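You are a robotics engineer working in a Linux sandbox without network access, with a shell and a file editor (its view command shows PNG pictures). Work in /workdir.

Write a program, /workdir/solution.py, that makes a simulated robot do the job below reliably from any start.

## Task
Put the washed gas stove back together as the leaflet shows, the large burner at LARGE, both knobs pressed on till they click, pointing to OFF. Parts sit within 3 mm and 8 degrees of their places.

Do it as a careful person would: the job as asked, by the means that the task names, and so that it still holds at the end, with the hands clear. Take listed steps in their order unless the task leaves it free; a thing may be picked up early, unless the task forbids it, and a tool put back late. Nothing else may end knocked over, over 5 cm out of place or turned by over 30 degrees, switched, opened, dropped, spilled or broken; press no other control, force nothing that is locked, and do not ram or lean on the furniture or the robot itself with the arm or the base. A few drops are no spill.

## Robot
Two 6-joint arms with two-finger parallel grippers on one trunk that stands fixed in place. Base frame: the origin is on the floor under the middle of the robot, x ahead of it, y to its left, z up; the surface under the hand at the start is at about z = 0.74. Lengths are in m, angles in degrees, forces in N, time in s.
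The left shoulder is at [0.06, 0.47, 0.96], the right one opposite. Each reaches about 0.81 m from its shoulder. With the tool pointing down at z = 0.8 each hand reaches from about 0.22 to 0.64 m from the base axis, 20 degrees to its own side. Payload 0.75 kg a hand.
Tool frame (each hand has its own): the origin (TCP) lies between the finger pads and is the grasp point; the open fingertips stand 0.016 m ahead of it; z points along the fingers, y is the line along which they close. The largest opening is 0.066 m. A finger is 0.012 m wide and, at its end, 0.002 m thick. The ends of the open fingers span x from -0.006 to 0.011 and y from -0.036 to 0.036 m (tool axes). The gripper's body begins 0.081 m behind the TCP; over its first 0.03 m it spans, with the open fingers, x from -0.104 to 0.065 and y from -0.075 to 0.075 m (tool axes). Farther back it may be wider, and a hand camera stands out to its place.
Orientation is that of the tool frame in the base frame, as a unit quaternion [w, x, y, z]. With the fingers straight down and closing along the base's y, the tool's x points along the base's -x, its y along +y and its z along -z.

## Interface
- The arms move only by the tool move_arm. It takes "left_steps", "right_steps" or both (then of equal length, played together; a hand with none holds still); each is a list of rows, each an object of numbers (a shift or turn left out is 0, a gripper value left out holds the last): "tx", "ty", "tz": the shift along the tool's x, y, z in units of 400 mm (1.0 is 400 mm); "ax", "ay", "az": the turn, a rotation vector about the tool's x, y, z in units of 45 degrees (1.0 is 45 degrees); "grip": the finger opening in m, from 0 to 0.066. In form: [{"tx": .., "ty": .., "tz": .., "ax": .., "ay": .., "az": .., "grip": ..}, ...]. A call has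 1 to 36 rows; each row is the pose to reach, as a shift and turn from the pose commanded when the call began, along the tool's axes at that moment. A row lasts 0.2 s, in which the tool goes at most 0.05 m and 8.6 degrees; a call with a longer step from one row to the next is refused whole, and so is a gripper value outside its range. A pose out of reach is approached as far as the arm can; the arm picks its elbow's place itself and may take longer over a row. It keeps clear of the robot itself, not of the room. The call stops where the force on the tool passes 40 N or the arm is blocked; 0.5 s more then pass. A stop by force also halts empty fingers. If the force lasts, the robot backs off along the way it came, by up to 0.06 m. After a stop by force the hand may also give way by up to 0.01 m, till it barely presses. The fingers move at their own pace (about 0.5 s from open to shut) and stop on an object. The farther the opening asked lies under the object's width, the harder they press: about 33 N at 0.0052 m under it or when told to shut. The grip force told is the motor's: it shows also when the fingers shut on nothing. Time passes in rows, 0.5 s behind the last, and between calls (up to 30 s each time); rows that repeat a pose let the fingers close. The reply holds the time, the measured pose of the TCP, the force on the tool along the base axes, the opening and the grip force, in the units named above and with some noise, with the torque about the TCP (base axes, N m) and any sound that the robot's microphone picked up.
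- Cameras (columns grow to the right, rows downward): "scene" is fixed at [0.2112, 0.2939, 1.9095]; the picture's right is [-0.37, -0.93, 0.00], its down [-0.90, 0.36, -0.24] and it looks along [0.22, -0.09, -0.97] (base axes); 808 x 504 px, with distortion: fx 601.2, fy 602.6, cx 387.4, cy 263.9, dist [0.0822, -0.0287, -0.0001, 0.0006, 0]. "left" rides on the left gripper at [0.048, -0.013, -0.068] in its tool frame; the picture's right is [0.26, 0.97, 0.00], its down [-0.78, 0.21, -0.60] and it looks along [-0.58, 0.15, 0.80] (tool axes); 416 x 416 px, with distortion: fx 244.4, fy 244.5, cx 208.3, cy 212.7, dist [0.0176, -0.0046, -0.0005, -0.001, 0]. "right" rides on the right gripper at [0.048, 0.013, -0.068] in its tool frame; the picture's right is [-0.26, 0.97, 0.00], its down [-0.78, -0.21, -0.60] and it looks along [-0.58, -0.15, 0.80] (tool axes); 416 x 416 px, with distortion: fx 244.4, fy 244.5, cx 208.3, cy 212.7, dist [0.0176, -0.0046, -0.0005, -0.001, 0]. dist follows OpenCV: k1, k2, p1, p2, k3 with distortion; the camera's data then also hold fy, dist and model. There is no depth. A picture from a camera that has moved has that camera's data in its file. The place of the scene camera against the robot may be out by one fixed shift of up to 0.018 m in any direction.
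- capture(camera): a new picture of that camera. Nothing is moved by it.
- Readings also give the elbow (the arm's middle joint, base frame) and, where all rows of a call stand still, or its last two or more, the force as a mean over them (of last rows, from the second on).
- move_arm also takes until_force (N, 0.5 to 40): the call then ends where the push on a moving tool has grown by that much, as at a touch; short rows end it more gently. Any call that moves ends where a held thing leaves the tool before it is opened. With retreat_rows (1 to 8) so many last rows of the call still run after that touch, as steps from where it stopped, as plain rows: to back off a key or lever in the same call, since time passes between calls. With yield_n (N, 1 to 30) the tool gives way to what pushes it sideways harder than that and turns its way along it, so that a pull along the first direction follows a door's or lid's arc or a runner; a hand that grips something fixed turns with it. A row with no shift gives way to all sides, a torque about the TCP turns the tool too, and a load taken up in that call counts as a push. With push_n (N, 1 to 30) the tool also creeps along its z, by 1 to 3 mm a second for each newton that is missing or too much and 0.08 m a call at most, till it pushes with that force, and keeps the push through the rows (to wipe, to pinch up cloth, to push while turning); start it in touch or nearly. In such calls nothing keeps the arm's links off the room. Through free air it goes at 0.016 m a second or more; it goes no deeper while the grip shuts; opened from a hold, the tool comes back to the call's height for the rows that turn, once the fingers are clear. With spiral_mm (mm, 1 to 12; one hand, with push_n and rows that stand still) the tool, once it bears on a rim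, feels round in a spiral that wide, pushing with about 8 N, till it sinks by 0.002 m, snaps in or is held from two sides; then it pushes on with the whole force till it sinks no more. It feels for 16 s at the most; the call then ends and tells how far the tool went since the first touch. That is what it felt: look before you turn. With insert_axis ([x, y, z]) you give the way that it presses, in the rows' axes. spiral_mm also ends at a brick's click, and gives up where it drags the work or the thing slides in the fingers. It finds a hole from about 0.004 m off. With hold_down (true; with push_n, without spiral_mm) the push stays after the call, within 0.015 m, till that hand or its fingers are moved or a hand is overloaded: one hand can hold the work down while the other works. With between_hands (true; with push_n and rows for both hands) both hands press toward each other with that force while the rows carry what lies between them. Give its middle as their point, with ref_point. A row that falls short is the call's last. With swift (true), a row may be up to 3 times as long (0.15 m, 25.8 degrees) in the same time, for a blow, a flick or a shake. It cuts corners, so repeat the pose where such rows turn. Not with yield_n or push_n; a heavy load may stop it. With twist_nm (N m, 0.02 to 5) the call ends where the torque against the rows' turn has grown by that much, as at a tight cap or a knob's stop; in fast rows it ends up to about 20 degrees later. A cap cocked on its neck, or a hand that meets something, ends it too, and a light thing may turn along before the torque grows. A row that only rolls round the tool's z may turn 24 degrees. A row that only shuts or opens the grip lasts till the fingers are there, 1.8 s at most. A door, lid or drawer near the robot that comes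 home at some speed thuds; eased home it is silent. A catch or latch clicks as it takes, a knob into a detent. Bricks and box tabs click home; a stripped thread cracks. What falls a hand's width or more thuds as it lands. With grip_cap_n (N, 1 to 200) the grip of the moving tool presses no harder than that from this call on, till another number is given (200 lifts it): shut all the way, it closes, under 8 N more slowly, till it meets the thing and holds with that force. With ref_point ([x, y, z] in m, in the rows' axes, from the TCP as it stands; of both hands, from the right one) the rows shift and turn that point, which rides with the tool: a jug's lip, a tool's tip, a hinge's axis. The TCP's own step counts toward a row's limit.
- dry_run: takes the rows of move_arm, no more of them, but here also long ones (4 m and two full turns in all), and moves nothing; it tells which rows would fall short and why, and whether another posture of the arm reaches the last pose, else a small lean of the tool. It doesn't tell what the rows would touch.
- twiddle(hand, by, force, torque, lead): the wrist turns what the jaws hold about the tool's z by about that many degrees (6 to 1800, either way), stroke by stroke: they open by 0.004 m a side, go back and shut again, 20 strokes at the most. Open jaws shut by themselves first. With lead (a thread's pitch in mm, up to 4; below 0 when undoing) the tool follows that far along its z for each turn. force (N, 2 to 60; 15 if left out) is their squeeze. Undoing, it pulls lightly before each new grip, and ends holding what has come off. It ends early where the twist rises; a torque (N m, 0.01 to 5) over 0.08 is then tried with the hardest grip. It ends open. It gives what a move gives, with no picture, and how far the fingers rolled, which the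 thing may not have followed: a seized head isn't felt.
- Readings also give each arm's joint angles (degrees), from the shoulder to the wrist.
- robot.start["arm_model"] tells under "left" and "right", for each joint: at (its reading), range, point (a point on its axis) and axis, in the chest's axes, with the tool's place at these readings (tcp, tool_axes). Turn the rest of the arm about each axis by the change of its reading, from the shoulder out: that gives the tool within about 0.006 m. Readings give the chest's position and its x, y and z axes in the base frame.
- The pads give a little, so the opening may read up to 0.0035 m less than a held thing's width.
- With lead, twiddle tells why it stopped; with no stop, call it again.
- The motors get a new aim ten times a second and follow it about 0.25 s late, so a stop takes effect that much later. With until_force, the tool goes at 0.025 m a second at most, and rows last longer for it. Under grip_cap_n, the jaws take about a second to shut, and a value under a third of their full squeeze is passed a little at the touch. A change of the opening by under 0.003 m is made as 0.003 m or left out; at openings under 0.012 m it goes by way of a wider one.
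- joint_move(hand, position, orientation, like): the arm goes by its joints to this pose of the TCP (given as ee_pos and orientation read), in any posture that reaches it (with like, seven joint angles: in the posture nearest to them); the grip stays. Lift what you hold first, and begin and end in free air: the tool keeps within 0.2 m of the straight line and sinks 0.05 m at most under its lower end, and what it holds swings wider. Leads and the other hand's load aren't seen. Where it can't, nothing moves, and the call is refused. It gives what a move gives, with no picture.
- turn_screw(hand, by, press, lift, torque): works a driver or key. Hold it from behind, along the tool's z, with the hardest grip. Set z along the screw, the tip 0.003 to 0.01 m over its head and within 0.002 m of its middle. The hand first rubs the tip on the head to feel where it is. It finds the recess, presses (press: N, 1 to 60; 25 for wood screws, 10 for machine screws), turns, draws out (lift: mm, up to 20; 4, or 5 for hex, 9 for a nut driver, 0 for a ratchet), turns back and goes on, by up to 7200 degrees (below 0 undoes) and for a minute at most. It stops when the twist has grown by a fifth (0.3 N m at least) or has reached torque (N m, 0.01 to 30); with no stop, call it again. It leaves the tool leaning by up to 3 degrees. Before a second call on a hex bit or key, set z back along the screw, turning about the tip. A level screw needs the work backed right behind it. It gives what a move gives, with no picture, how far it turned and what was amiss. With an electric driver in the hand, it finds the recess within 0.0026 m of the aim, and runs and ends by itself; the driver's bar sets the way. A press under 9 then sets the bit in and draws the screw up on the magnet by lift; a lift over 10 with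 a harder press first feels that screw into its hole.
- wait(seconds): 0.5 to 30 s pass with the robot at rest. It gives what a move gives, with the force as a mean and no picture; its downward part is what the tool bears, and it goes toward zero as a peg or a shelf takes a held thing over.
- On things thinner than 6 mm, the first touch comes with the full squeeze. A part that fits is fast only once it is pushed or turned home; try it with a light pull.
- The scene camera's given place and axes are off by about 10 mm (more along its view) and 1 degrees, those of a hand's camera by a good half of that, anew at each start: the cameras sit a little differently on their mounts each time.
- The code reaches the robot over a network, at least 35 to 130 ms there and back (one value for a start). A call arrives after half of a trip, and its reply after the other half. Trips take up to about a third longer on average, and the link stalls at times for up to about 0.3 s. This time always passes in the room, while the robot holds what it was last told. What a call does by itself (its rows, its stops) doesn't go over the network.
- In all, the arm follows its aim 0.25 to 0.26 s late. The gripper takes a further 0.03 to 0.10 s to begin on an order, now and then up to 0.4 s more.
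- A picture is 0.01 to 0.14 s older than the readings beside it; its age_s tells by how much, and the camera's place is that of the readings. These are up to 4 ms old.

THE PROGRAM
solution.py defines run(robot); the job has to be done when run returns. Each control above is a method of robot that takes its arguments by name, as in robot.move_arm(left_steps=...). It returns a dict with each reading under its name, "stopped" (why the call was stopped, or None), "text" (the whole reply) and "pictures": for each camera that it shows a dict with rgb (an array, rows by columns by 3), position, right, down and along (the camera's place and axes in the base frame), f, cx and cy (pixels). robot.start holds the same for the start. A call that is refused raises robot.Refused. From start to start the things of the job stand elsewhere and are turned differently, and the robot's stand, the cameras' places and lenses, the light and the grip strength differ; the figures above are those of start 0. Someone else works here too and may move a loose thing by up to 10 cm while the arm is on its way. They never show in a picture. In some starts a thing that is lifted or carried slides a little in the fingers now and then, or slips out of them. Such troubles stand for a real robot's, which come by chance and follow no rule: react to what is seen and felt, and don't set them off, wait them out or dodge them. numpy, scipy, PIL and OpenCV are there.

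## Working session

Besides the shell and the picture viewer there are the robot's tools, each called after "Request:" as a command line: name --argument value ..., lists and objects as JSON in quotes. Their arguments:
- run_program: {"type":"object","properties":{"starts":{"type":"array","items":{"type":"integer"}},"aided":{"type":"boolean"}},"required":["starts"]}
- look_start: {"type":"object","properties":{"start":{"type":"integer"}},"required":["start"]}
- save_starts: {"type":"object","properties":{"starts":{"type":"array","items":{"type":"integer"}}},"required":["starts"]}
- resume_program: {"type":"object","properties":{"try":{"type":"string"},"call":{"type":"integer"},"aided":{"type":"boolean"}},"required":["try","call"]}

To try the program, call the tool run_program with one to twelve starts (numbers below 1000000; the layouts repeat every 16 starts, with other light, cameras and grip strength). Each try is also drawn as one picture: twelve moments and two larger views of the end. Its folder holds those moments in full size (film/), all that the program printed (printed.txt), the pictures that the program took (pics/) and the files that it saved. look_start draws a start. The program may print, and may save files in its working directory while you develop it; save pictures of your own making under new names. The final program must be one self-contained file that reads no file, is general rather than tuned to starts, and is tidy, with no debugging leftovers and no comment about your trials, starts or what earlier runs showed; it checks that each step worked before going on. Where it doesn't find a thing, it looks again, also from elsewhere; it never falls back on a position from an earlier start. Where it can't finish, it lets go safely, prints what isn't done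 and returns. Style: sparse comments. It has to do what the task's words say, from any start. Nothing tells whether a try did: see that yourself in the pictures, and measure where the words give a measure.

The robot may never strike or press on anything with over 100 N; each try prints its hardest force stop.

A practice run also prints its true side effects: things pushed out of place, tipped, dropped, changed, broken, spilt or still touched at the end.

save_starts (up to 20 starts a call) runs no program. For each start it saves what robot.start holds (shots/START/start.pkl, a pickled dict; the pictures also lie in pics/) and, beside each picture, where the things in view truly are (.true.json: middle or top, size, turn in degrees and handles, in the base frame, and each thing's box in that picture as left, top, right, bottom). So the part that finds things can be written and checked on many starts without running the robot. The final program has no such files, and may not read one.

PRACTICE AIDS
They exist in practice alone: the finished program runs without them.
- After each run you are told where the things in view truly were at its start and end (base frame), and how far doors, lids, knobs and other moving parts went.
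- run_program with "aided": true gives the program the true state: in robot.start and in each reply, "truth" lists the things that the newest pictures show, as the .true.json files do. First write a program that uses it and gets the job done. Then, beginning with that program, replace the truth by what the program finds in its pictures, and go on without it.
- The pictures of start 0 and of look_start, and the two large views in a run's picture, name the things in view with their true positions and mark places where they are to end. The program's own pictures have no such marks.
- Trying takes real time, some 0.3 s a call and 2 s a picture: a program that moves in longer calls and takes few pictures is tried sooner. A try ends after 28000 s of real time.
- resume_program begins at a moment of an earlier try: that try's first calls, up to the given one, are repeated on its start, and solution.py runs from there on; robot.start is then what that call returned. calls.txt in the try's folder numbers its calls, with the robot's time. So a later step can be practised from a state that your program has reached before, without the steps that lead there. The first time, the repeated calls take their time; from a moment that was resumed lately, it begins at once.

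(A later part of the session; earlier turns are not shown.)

```bash
cd /workdir && sed -n 290,545p src/e_job.py
```

```text
            for drop, swing in grid((0, -3, -6), (-14, -7, 0, 7, 14)):
                start = hold.x + spread(0, 0, drop, *((swing, 0) if kind is PAN else (0, swing)), 0)
                fit = fit_from(start, (9, 6, 4, 3, 2))
                best = max(best, fit, key=lambda f: f.match[0] - 0.04 * (f is fit))
        if best.match[0] < 0.2:
            raise Miss("the %s is not in the fingers" % kind.name)
        hold.x, hold.match = best.x, best.match[0]

    # ------------------------------------------------------------ fitting a part

    def watch(self, arm, part, side, track, free=False):
        """Fits stove, fitted parts and `part` to a new picture; gives the part's pose on the bench."""
        bench, hold, (pic, camera) = self.bench, arm.hold, arm.look()
        stack = [p for p in bench.fitted[side] if (p.kind is KNOB) == (part.kind is KNOB)]
        if free:
            self.check_hold(arm, pic, camera)

        def shading(p):
            way = (track.centre - camera)[:2, 3]
            return shift(*p.kind.farther * way / np.linalg.norm(way))

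        def build(x):
            V = inv(camera) @ track.at(track.mean + x[:6])
            below = [(p.kind.body, V @ shading(p) @ shift(*x[12 + 2 * k:14 + 2 * k]) @ p.T) for k, p in enumerate(stack)]
            rest = bench.scenery(V, stack + [part])
            own = inv(arm.mount) @ hold.at(x[6:12]) if hold else V @ part.T @ nudge(x[6:12])
            own = inv(camera) @ shading(part) @ camera @ own
            return [(part.kind.body, own), rest[0]] + below + rest[1:] + [arm.fingers()]

        sigma = hold.sigma if hold else spread(2, 2, 0.6, 1, 1, 3 if part.kind.period else 0)
        play = [(1.2 if p.kind is PAN else 0.4 if hold else 0.8) * MM for p in stack for _ in "xy"]
        root = np.diag(np.r_[np.zeros(6), sigma, play])
        root[:6, :6] = np.linalg.cholesky(track.cov)
        start = np.r_[track.x - track.mean, hold.x if hold else np.zeros(6), np.zeros(len(play))]
        starts = [start]
        if track.fresh:
            starts += [start + step * MM * axis for axis in np.eye(len(start))[:3] for step in (3.5, -3.5)]
        fit = max((Fit(pic, build, root, 2 + len(stack), (7, 5, 3, 2), x) for x in starts),
                  key=lambda f: f.match[1:] @ np.sqrt(f.seen[1:]))
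        if fit.match[0] < 0.1:
            raise Miss("the %s is not where it should be" % part.kind.name)
        track.update(track.mean + fit.x[:6], fit.cov)
        if hold:
            hold.x = fit.x[6:12]
        else:
            for k, p in enumerate(stack):
                p.T = shift(*fit.x[12 + 2 * k:14 + 2 * k]) @ p.T
        return inv(shading(part) @ track.error) @ camera @ fit.scene[0][1]

    def fit_part(self, arm, part, side):
        """Steers the held part onto its seat and lets go."""
        bench, kind, hold = self.bench, part.kind, arm.hold
        track = Track(bench.seat(kind, side))
        turn = pose(rz(bench.stance(arm, part, track.centre, hold.grip)[1]))
        seat, guide = (shift(*-part.bias) @ T @ turn for T in (track.centre, bench.guide(kind, side)))

        def aim(over, height):
            return arm.carrying(track.error @ over @ shift(z=height)), hold.T[:3, 3]

        def felt():
            return inv(track.error) @ arm.pose @ hold.T

        def watch(over, free=False):
            part.T = self.watch(arm, part, side, track, free)
            return np.linalg.norm((part.T - over)[:2, 3]), (part.T - over)[2, 3]

        def is_down():
            if kind is PAN:
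                pic, camera = arm.look()
                part.T = level(felt())
                return jet_shows(pic, inv(camera) @ track.error @ track.centre) and (part.T - seat)[2, 3] < 5 * MM
            across, height = watch(guide)
            return across < 4.5 * MM and height < min(4 * MM, 0.6 * kind.entry)

        arm.travel(aim(guide, kind.entry + 0.035)[0], bench.ceiling([part]))
        watch(guide, True)
        arm.steer(*aim(guide, kind.entry + 0.016), tries=1)
        watch(guide, True)
        depth = (-3 if kind is KNOB else 0.8) * MM
        for attempt in range(5):
            for _ in range(4):
                arm.steer(*aim(guide, kind.entry + 3.5 * MM))
                if watch(guide, True)[0] < 1.5 * MM:
                    break
            inside = aim(guide, max(kind.entry - 7 * MM, depth))
            if attempt or kind is KNOB:
                arm.feel(*inside, 2.5 * MM)
            else:
                arm.steer(*inside, tries=1, touching=True)
            for more in (0, 2 * MM, 4 * MM):
                if max(depth + 1.4 * MM, 0.5 * MM) < (felt() - seat)[2, 3] < max(kind.entry - 2 * MM, 7.5 * MM):
                    arm.steer(*aim(guide if kind is KNOB else seat, depth - more), tries=1, touching=True)
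            if is_down():
                break
            arm.rise(max(kind.entry - (part.T - seat)[2, 3], 0) + 5 * MM)
        else:
            raise Miss("the %s does not go onto its seat" % kind.name)
        if kind is KNOB:
            self.press(arm)
        for _ in range(4):
            if kind is KNOB or np.linalg.norm((part.T - seat)[:2, 3]) < 1.0 * MM:
                break
            arm.steer(*aim(seat, 1.2 * MM), within=0.6 * MM, tries=3, touching=True)
            is_down()
        self.let_go(arm)
        part.T = level(part.T)
        part.T[2, 3] = seat[2, 3]

    def inspect(self, arm, part, side):
        """Looks down on a part that has been let go, and tells whether it sits on its seat."""
        seat, believed = self.bench.seat(part.kind, side), part.T
        target = apply(self.bench.stove, [(JET_X - 30) * MM, side * BURNER_Y * MM, 0.015])
        self.look_at(arm, seat[:3, 3] if part.kind is KNOB else target, 0.21, aside=0)
        part.T = self.watch(arm, part, side, Track(seat))
        part.bias[:2] = np.clip((part.T - believed)[:2, 3], -3 * MM, 3 * MM)
        return self.bench.sits(part, side, {PAN: 3, KNOB: 4}.get(part.kind, 2.1) * MM)

    @staticmethod
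    def press(arm):
        """Presses the knob ever harder, with no push sideways, till it clicks."""
        arm.clicked, force = False, np.zeros(3)
        for push in range(8, 34, 3):
            force[2] = -push
            arm.push(force)
            if arm.clicked or np.linalg.norm(arm.force) > 32:
                break
            force[:2] += 0.4 * arm.force[:2]
        arm.relax()
        if not arm.clicked:
            height = arm.pose[2, 3]
            arm.rise(6 * MM)
            if arm.pose[2, 3] > height + 3.5 * MM:
                raise Miss("the knob did not click")

    @staticmethod
    def let_go(arm):
        arm.relax()
        opening, arm.hold = arm.hold.part.kind.opening, None
        arm.grip(opening)
        arm.rise(0.025)

    def put_down(self, arm, part, spot):
        spot = spot @ pose(rz(self.bench.stance(arm, part, spot, arm.hold.grip)[1]))
        arm.travel(arm.carrying(shift(z=0.014) @ spot), self.bench.ceiling([part]))
        self.check_hold(arm)
        arm.steer(arm.carrying(shift(z=-0.003) @ spot), arm.hold.T[:3, 3], tries=1, touching=True)
        part.T = spot
        self.let_go(arm)

    def set_upright(self, arm, part, tool):
        arm.travel(shift(z=0.014) @ tool, self.bench.ceiling([part]))
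        arm.steer(tool, PAD, tries=1, touching=True)
        part.T = arm.pose @ arm.hold.T
        self.let_go(arm)
        self.survey()

    # ------------------------------------------------------------ the steps

    def clear_hand(self):
        """Lifts the working hand clear and takes what it still holds back to where it lay."""
        arm = self.out
        if not arm:
            return
        if not arm.holding:
            if arm.hold:
                arm.hold.part.T, arm.hold = arm.pose @ arm.hold.T, None
            arm.grip(min(0.066, arm.opening + 0.018))
        arm.rise(0.04)
        arm.jump(arm.raised(shift(z=0.01) @ arm.pose, self.bench.ceiling()))
        if arm.hold:
            part, origin = arm.hold.part, arm.hold.origin
            arm.travel(shift(z=0.02) @ origin, self.bench.ceiling([part]))
            arm.steer(origin, PAD, tries=1, touching=True)
            part.T = level(origin @ arm.hold.nominal)
            self.let_go(arm)

    def next_leg(self, kind, side):
        bench, goal = self.bench, self.bench.seat(kind, side)
        parts = [p for p in bench.loose if p.kind.proper is kind]
        if not parts:
            raise Miss("the %s was not found" % kind.name)
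        part = max(parts, key=lambda p: (p.on_stove, p.T[1, 3] * side))
        part.T = level(part.T)
        if kind.falls and kind in self.dropped:
            self.examine(part)
        if part.kind is kind:
            leg = bench.plan(self.arms, part, goal)
            leg = leg if leg.arm else bench.make_room(self.arms, part, goal)
        else:
            leg = bench.righting(self.arms, part)
        if not leg.arm:
            raise Miss("the hands cannot get at the " + kind.name)
        return leg, leg.end is goal

    def recover(self):
        if self.last_held:
            self.dropped.add(self.last_held.kind.proper)
        for _ in range(3):
            try:
                self.clear_hand()
                return self.survey()
            except Miss as miss:
                print("Trying again:", miss)
        raise Miss("the hand did not come clear")

    def do_step(self, kind, side):
        bench, unseen = self.bench, 0
        for _ in range(12):
            unseen = 0 if any(p.kind is kind for p in bench.loose) else unseen + 1
            if unseen > 2:
                raise Miss("the %s was not found" % kind.name)
            try:
                (_, part, arm, grip, end), last = self.next_leg(kind, side)
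                self.pick(arm, part, grip)
                if not last:
                    (self.set_upright if part.kind is not part.kind.proper else self.put_down)(arm, part, end)
                    continue
                self.fit_part(arm, part, side)
                if self.inspect(arm, part, side):
                    part.T = shift(z=(end - part.T)[2, 3]) @ level(part.T)
                    bench.loose.remove(part)
                    bench.fitted[side].append(part)
                    self.last_held = None
                    return
            except Miss as miss:
                print("Trying again:", miss)
                self.recover()
        raise Miss("the %s could not be fitted" % kind.name)

    def withdraw(self):
        for _ in range(3):
            try:
                if self.out and self.out.hold:
                    self.clear_hand()
                return self.park()
            except Miss as miss:
                print("Trying again:", miss)


def run(robot):
    job = Job(robot)
    steps = [(kind, burner) for kinds in STEPS for kind, burner in zip(kinds, ("LARGE", "SMALL"))]
    try:
        job.start_up()
        job.survey()
        while steps:
            kind, burner = steps[0]
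            job.do_step(kind, job.bench.large * (1 if burner == "LARGE" else -1))
            steps.pop(0)
    except Miss as miss:
        print("Giving up: %s. Not fitted: %s." % (miss, ", ".join("%s at %s" % (k.name, b) for k, b in steps)))
    job.withdraw()
```

```bash
cd /workdir && cat src/c_arm.py; cat tmp/tip3.py; cat tmp/drop2.py
```

```text
# ---------------------------------------------------------------- arms

UPPER, FORE, HAND = np.hypot(0.3, 0.05955), 0.3, 0.2
BEND = np.arctan2(0.05955, 0.3) / DEG
WRIST_TO_TOOL = ry(-90) @ pointing(0, 0)
RANGE = np.array([(-110, 110), (-60, 68.5), (24, 150), (-110, 110), (14, 120), (-168, 168)])
# For each joint, the least turn that it follows, and how far it gives for each N m, in degrees.
STICKY = np.array([0.2, 0.35, 0.35, 0, 0, 0.7])
SOFTNESS = np.array([0.2, 0.21, 0.6, 1.0, 0.7, 1.0])
PAD = np.array([2.5, 0, 11]) * MM


def frames(q):
    """Origin and axes of the shoulder, elbow, wrist and tool, from the shoulder."""
    waist = rz(q[0])
    elbow = waist @ ry(q[1] + BEND)[:, 2] * UPPER
    forearm = waist @ ry(q[1] + q[2] - 90) @ rx(q[3])
    wrist = elbow + forearm[:, 0] * FORE
    tool = forearm @ ry(q[4]) @ rx(q[5]) @ WRIST_TO_TOOL
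    return pose(waist), pose(forearm, elbow), pose(forearm, wrist), pose(tool, wrist + tool[:, 2] * HAND)


def strains(q, heading):
    """For each joint, the terms by which it stops off its command: fixed, weight, friction, and local."""
    waist, elbow, wrist, tool = frames(q)
    pitch = waist[:3, 1]
    levers = [(0 * UP, UP), (3.4 * elbow[:3, 3] + 0.9 * wrist[:3, 3], pitch), ((tool - elbow)[:3, 3], pitch),
              (tool[:3, 2], wrist[:3, 0]), (tool[:3, 2], wrist[:3, 1]), (tool[:3, 0], tool[:3, 2])]
    load = np.array([np.cross(UP, lever) @ axis for lever, axis in levers])
    return np.c_[np.ones(6), load, -heading * (1 + 0.55 * np.abs(load) * (np.arange(6) == 1)), np.ones(6)]


def hand_points(side, opening):
    """Points on the outside of a hand, in its tool frame: fingers first."""
    w = opening / MM / 2
    fingers = [(x, s * (w + 2 + 19.6 * f), 16 - 46 * f) for s in (1, -1) for f in (0, 0.25, 0.5, 0.8, 1.2, 1.7)
               for x in (-2.2 - 16 * f, 7.8 + 9.4 * f)]
    camera = grid((46, 64), (-15 * side - 9, -15 * side + 9), (-86, -70))
    body = grid((-28, 28), (-75, -38, 0, 38, 75), (-81, -111))
    back = np.vstack([grid((-104,), (-21, 21), (-96, -125)), grid((-35, 35), (-35, 35), (-150, -200, -235))])
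    return np.vstack([fingers, camera, body, back]) * MM


class Arm:
    """One arm. Poses are true ones, as far as the joint offsets have been calibrated."""

    def __init__(self, robot, name):
        self.robot, self.name, self.side = robot, name, 1 if name == "left" else -1
        self.shoulder = np.array([0.06, 0.47 * self.side, 0.96])
        self.offsets, self.hold, self.clicked = np.zeros(6), None, False
        # The weights of strains() in degrees, learnt on the way, and their covariance.
        self.give = np.array([(0, 0, 0.3, 0), (0.29, 0.9, 0.44, 0), (0.25, 0.77, 0.42, 0),
                              (0.1, -0.1, 0.05, 0), (0, 0.15, 0.1, 0), (-0.05, -1.1, 0.25, 0)])
        self.doubt = np.array([np.diag([0.01, 0.02, f, 0]) for f in (0.015, 0.01, 0.015, 0.005, 0.005, 0.01)])
        self.take(robot.start)
        self.command = self.read
        self.mount = inv(self.read) @ Picture(robot.start["pictures"][name]).T

    def forward(self, q):
        return shift(*self.shoulder) @ frames(q)[3]

    def inverse(self, T):
        w = T[:3, 3] - HAND * T[:3, 2] - self.shoulder
        d = min(np.linalg.norm(w), UPPER + FORE - 1e-6)
        bend = np.arccos((d * d - UPPER ** 2 - FORE ** 2) / (2 * UPPER * FORE))
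        rise = np.arctan2(np.hypot(w[0], w[1]), w[2]) - np.arctan2(FORE * np.sin(bend), UPPER + FORE * np.cos(bend))
        q = np.array([np.arctan2(w[1], w[0]), rise, bend]) / DEG + [0, -BEND, BEND]
        W = (rz(q[0]) @ ry(q[1] + q[2] - 90)).T @ T[:3, :3] @ WRIST_TO_TOOL.T
        wrist = np.arctan2(W[1, 0], -W[2, 0]), np.arccos(np.clip(W[0, 0], -1, 1)), np.arctan2(W[0, 1], W[0, 2])
        return np.r_[q, np.array(wrist) / DEG]

    def slack(self, T):
        """Degrees that the joint nearest to its limit has to spare."""
        q = self.inverse(T) - self.offsets
        return min((q - RANGE[:, 0]).min(), (RANGE[:, 1] - q).min())

    def take(self, reply):
        w, *xyz = reply[self.name + "_orientation"]
        self.read = pose(Rotation.from_quat([*xyz, w]).as_matrix(), reply[self.name + "_ee_pos"])
        self.opening = reply[self.name + "_gripper_width"]
        self.force = np.array(reply[self.name + "_contact_force"])
        self.clicked |= any(sound in str(reply.get("heard")) for sound in ("snap", "click"))
        self.reply = reply

    @property
    def q(self):
        return self.inverse(self.read) + self.offsets

    @property
    def pose(self):
        return self.forward(self.q)

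    @property
    def holding(self):
        width = self.hold.part.kind.width if self.hold else np.inf
        return max(width - 4.5 * MM, 0.8 * MM) < self.opening < width + 3 * MM

    def look(self):
        """A new picture and where its camera stands."""
        return Picture(self.robot.capture(camera=self.name)["pictures"][self.name]), self.pose @ self.mount

    def fingers(self):
        return finger_model(self.opening), inv(self.mount)

    def call(self, control, **arguments):
        try:
            self.take(getattr(self.robot, control)(**arguments))
        except self.robot.Refused as refusal:
            raise Miss("the %s arm refused a move: %s" % (self.name, refusal))

    def send(self, commands, grip=None):
        """Plays commanded poses, with rows put in where a step would be too long."""
        rows, last = [], self.command
        for T in commands:
            step = inv(last) @ T
            n = int(max(np.linalg.norm(step[:3, 3]) / 0.047, np.linalg.norm(rotvec(step[:3, :3])) / (8.2 * DEG))) + 1
            rows += [between(last, T, (k + 1) / n) for k in range(n)]
            last = T
        while rows:
            part, rows, steps = rows[:36], rows[36:], []
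            for T in part:
                D = inv(self.command) @ T
                values = np.r_[D[:3, 3] / 0.4, rotvec(D[:3, :3]) / (45 * DEG)]
                steps.append(dict(zip(("tx", "ty", "tz", "ax", "ay", "az"), map(float, values))))
                if grip is not None:
                    steps[-1]["grip"] = float(grip)
            self.call("move_arm", **{self.name + "_steps": steps})
            self.command = part[-1]
            if self.reply["stopped"] or "out of reach" in self.reply["text"]:
                self.command = self.read
                raise Miss("the %s arm was stopped: %s" % (self.name, self.reply["stopped"] or "out of reach"))

    def aim(self, q, heading=0):
        """The command under which the joints stop at q when they come the way of `heading`."""
        reading = np.clip(q - self.offsets, *(RANGE + [-8, 8]).T)
        return self.forward(reading - (strains(q, heading) * self.give).sum(1))

    def jump(self, T):
        """Goes to T by the robot's own joint move, which also fixes the commanded pose."""
        T = self.aim(self.inverse(T))
        *xyz, w = map(float, Rotation.from_matrix(T[:3, :3]).as_quat())
        self.call("joint_move", hand=self.name, position=[float(v) for v in T[:3, 3]], orientation=[w, *xyz])
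        self.command = T

    def learn(self, q, heading, run):
        """Kalman update from where the joints stopped short of q, after turning one way by `run`."""
        error, terms = self.q - q, strains(q, heading)
        for j in np.flatnonzero((np.abs(run) >= 1.4 * STICKY) & (np.abs(error) < 1.5)):
            h, P = terms[j], self.doubt[j]
            gain = P @ h / (h @ P @ h + (0.08, 0.13, 0.18, 0.2, 0.22, 0.2)[j] ** 2)
            self.give[j] += gain * error[j]
            self.doubt[j] = P - np.outer(gain, h @ P)

    def follow(self, path, grip=None, touching=False):
        """Runs through joint angles, each joint led by its friction, and relaxes at the end."""
        rows, last, run = [], self.q, np.zeros(6)
        kept = np.exp(-np.abs(path[-1] - last).max() / 40)
        self.give[:, 3] *= kept
        self.doubt[:, 3] *= kept
        self.doubt[:, :, 3] *= kept
        self.doubt[:, 3, 3] += (1 - kept ** 2) * np.array([0.06, 0.12, 0.18, 0.2, 0.2, 0.12]) ** 2 + 0.0005
        for q in path:
            heading = np.clip((q - last) * len(path) / 0.03, -1, 1)
            run = (run * (run * heading > 0) + q - last) * (np.abs(heading) == 1)
            rows.append(self.aim(q, heading))
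            last = q
        self.send(rows + [rows[-1]] * 2 + [self.aim(last)], grip)
        if not touching:
            self.learn(last, heading, run)

    def line(self, A, B, step):
        n = int(max(np.linalg.norm((B - A)[:3, 3]) / step, np.linalg.norm(rotvec(A[:3, :3].T @ B[:3, :3])) / DEG / 4)) + 1
        return [self.inverse(between(A, B, (k + 1) / n)) for k in range(n)]

    def points(self):
        """The outside of the hand and of what it holds."""
        points = hand_points(self.side, 0.066)
        if self.hold:
            a = np.arange(0, 2 * np.pi, np.pi / 6)
            rim = np.c_[np.cos(a), np.sin(a), 0 * a] * self.hold.part.kind.radius
            points = np.vstack([points, apply(self.hold.T, rim)])
        return points

    def carrying(self, T):
        """The tool's pose with the held part at T. Where reach is short, the part keeps some of its lean."""
        for share in (1, 0.5, 0):
            tool = T @ inv(pose(between(self.hold.nominal, self.hold.T, share)[:3, :3], self.hold.T[:3, 3]))
            if self.slack(tool) > -4:
                break
        return tool

    def raised(self, T, floor):
        return shift(z=max(0.0, floor - apply(T, self.points())[:, 2].min())) @ T

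    def travel(self, T, floor, grip=None):
        """Rises, crosses to T with everything above the height `floor`, and sinks to T."""
        start, points = self.pose, self.points()
        A, B = self.raised(start, floor), self.raised(T, floor)
        path = self.line(start, A, 0.012) if A[2, 3] > start[2, 3] + 2 * MM else []
        qa, qb = self.inverse(A), self.inverse(B)
        n = int(max(np.abs(qb - qa).max() / 4.5, np.linalg.norm((B - A)[:3, 3]) / 0.022)) + 2
        for f in np.arange(1, n + 1) / n:
            q = qa + (qb - qa) * f * f * (3 - 2 * f)
            X = apply(self.forward(q), points)
            lowest = X[X[:, 2].argmin()]
            q[1] -= max(0.0, floor - lowest[2]) / np.linalg.norm((lowest - self.shoulder)[:2]) / DEG
            path.append(q)
        self.follow(path + (self.line(B, T, 0.012) if B[2, 3] > T[2, 3] + 0.1 * MM else []), grip)

    def rise(self, height):
        self.steer(shift(z=height) @ self.pose, PAD, tries=1, touching=True)

    def joints_for(self, T, point):
        """Joint angles that bring `point` of the tool to its place in T; tiny turns of sticky joints are left out."""
        now, q, goal = self.q, self.inverse(T), apply(T, point)
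        free = np.abs(q - now) >= STICKY
        free[1] |= abs(goal - apply(self.pose, point))[2] > 1.8 * MM
        q = np.where(free, q, now)

        def misfit(q):
            here = self.forward(q)
            return np.r_[apply(here, point) - goal, rotvec(here[:3, :3] @ T[:3, :3].T)] / spread(0.2, 0.2, 1, 0.7, 0.7, 0.7)

        for _ in range(2):
            r = misfit(q)
            J = np.stack([misfit(q + 0.01 * e) - r for e in np.eye(6)[free]], 1) * 100
            q[free] -= np.linalg.solve(J.T @ J + 0.1 * np.eye(free.sum()), J.T @ r)
        return q

    def steer(self, T, point, within=1.2 * MM, tries=2, touching=False):
        """Goes a short way, and again until the readings put `point` within reach of its place."""
        for attempt in range(tries):
            off = apply(self.pose, point) - apply(T, point)
            if attempt and np.hypot(*off[:2]) < within and abs(off[2]) < max(1.5 * within, 1.4 * MM):
                return
            start, q = self.q, self.joints_for(T, point)
            path = self.line(self.pose, self.forward(q), 0.006)
            for k, row in enumerate(path):
                row[[0, 3, 5]] = (start + (q - start) * (k + 1) / len(path))[[0, 3, 5]]
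            self.follow(path, touching=touching)

    def feel(self, T, point, radius, turns=4):
        """Goes a short way while the wrist leads the fingertips round a widening spiral."""
        start, q, f = self.q, self.joints_for(T, point), np.linspace(0, 1, 8 * turns + 1)[1:]
        path = start + np.outer(f, q - start)
        swing = np.minimum(np.minimum(1.3 * f, 8 * (1 - f)), 1) * radius / HAND / DEG * np.exp(2j * np.pi * turns * f)
        path[:, 3] += swing.real / np.sin(q[4] * DEG)
        path[:, 4] += swing.imag
        self.follow(path, touching=True)

    def push(self, force):
        """Loads the joints where they stand, so that the pads press with about this force."""
        q = self.q
        tip = apply(self.forward(q), PAD)
        torque = np.array([apply(self.forward(q + 0.01 * e), PAD) - tip for e in np.eye(6)]) @ force / (0.01 * DEG)
        self.send([self.aim(q + SOFTNESS * torque, np.clip(torque, -1, 1))] * 3)

    def relax(self):
        self.follow([self.q], touching=True)

    def grip(self, opening):
        self.send([self.command] * 3, opening)

# dev only: tips parts over before their step
import pickle as _pk2
_EX, _rng = [], []
_how = how_it_lies
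def how_it_lies(pic, kind, T, others):
    shape, U = _how(pic, kind, T, others); j = _J[0]
    F = [f for f in _FITS if f.call == len(_LOG) - 1]
    _p('  EXAMINE', kind.name, '->', ([kind] + kind.falls).index(shape), ['%.2f/%d' % (f.match[0], f.seen[0]) for f in (max(F[i:i + 3], key=lambda f: f.match[0]) for i in range(0, len(F), 3))])
    _EX.append(dict(call=len(_LOG) - 1, name=kind.name, meant=([kind] + kind.falls).index(shape), T=T, data=list(_LOG[-1][2]['pictures'].values())[0], others=[(_name(b), U) for b, U in others], opening=j.out.opening, cam=j.out.pose @ j.out.mount))
    _pk2.dump(_EX, open('ex.pkl', 'wb'))
    return shape, U


def _tip(j, part, angle):
    bench = j.bench; best = None
    first = bench.holds(j.arms, part, part.T, TILTS)
    first.sort(key=lambda l: l.cost - 0.5 * (180 - lean_of(l.grip)))
    spots = sorted(bench.free_spots(part), key=lambda s: s[0] + 20 * abs(apply(inv(bench.stove), s[1][:3, 3])[0] + 0.19) + 2 * np.linalg.norm((s[1] - part.T)[:2, 3]))
    outside = np.vstack([solid.points for solid in part.kind.body])
    for leg in first[:4]:
        t1 = 180 - lean_of(leg.grip); t2 = max(t1 - angle, -60)
        G = pose(pointing(0, t2)) @ shift(*-PAD)
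        G = shift(z=max(-apply(G @ inv(leg.grip), outside)[:, 2].min(), 0.008 - apply(G, hand_points(leg.arm.side, 0.066))[:, 2].min())) @ G
        for cost, T in spots[:60]:
            c, turn = bench.stance(leg.arm, part, T, G)
            if c < 4:
                best = leg, T @ pose(rz(turn)) @ G; break
        if best: break
    if not best: raise Miss('no tip')
    leg, tool = best
    print('TIP', part.kind.name, leg.arm.name, 't1 %.0f t2 %.0f' % (t1, t2), apply(tool, PAD) * 1e3)
    j.pick(leg.arm, part, leg.grip)
    j.dropped.add(part.kind)
    j.set_upright(leg.arm, part, tool)


_do_step = Job.do_step
def _step(j, kind, side):
    if not _rng: _rng.append(np.random.default_rng(int(j.robot.start['pictures']['scene']['rgb'].sum())))
    rng = _rng[0]
    if kind in (SUPPORT, KNOB): return
    if kind.falls and rng.random() < 0.75:
        try:
            part = [p for p in j.bench.loose if p.kind is kind][0]
            _tip(j, part, lean_of(kind.falls[0 if kind in CAPS or rng.random() < 0.6 else 1].lie))
        except (Miss, IndexError) as m:
            print('MISS (hook)', m); j.recover()
    _do_step(j, kind, side)
Job.do_step = _step
_right = Bench.righting
def _righting(b, arms, part):
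    leg = _right(b, arms, part)
    print('RIGHT from', part.T[:2, 3] * 1e3, *(('to', apply(leg.end, PAD) * 1e3, 'lean %.0f' % lean_of(leg.end @ inv(leg.grip) @ part.kind.lie)) if leg.arm else ['NONE']))
    return leg
Bench.righting = _righting
# dev only: blinds the scene camera at first and drops parts over the stove
_rng = []
_fit_part0 = Job.fit_part
_dropped = set()
def _fit_drop(j, arm, part, side):
    if not _rng: _rng.append(np.random.default_rng(int(j.robot.start['pictures']['scene']['rgb'].sum())))
    rng = _rng[0]; kind = part.kind
    if (kind, side) not in _dropped and rng.random() < (0.8 if kind in BASES else 0.2):
        _dropped.add((kind, side))
        seat = j.bench.seat(kind, side); turn = pose(rz(j.bench.stance(arm, part, seat, arm.hold.grip)[1]))
        mode = rng.integers(2) if kind not in BASES + (KNOB,) else 0
        if mode: T, h = seat, kind.entry + 0.008
        else: T, h = j.bench.stove @ shift(-0.045 if kind.radius < 0.04 else -0.02, 0.0 if kind.radius < 0.04 else 0.0) @ pose(seat[:3, :3] @ j.bench.stove[:3, :3].T), 0.04
        arm.travel(arm.carrying(T @ turn @ shift(z=h)), j.bench.ceiling([part]))
        arm.grip(0.066 if kind.width > 0.03 else 0.04)
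        print('DROP', kind.name, 'seat' if mode else 'deck')
        raise Miss('dropped')
    return _fit_part0(j, arm, part, side)
Job.fit_part = _fit_drop
```

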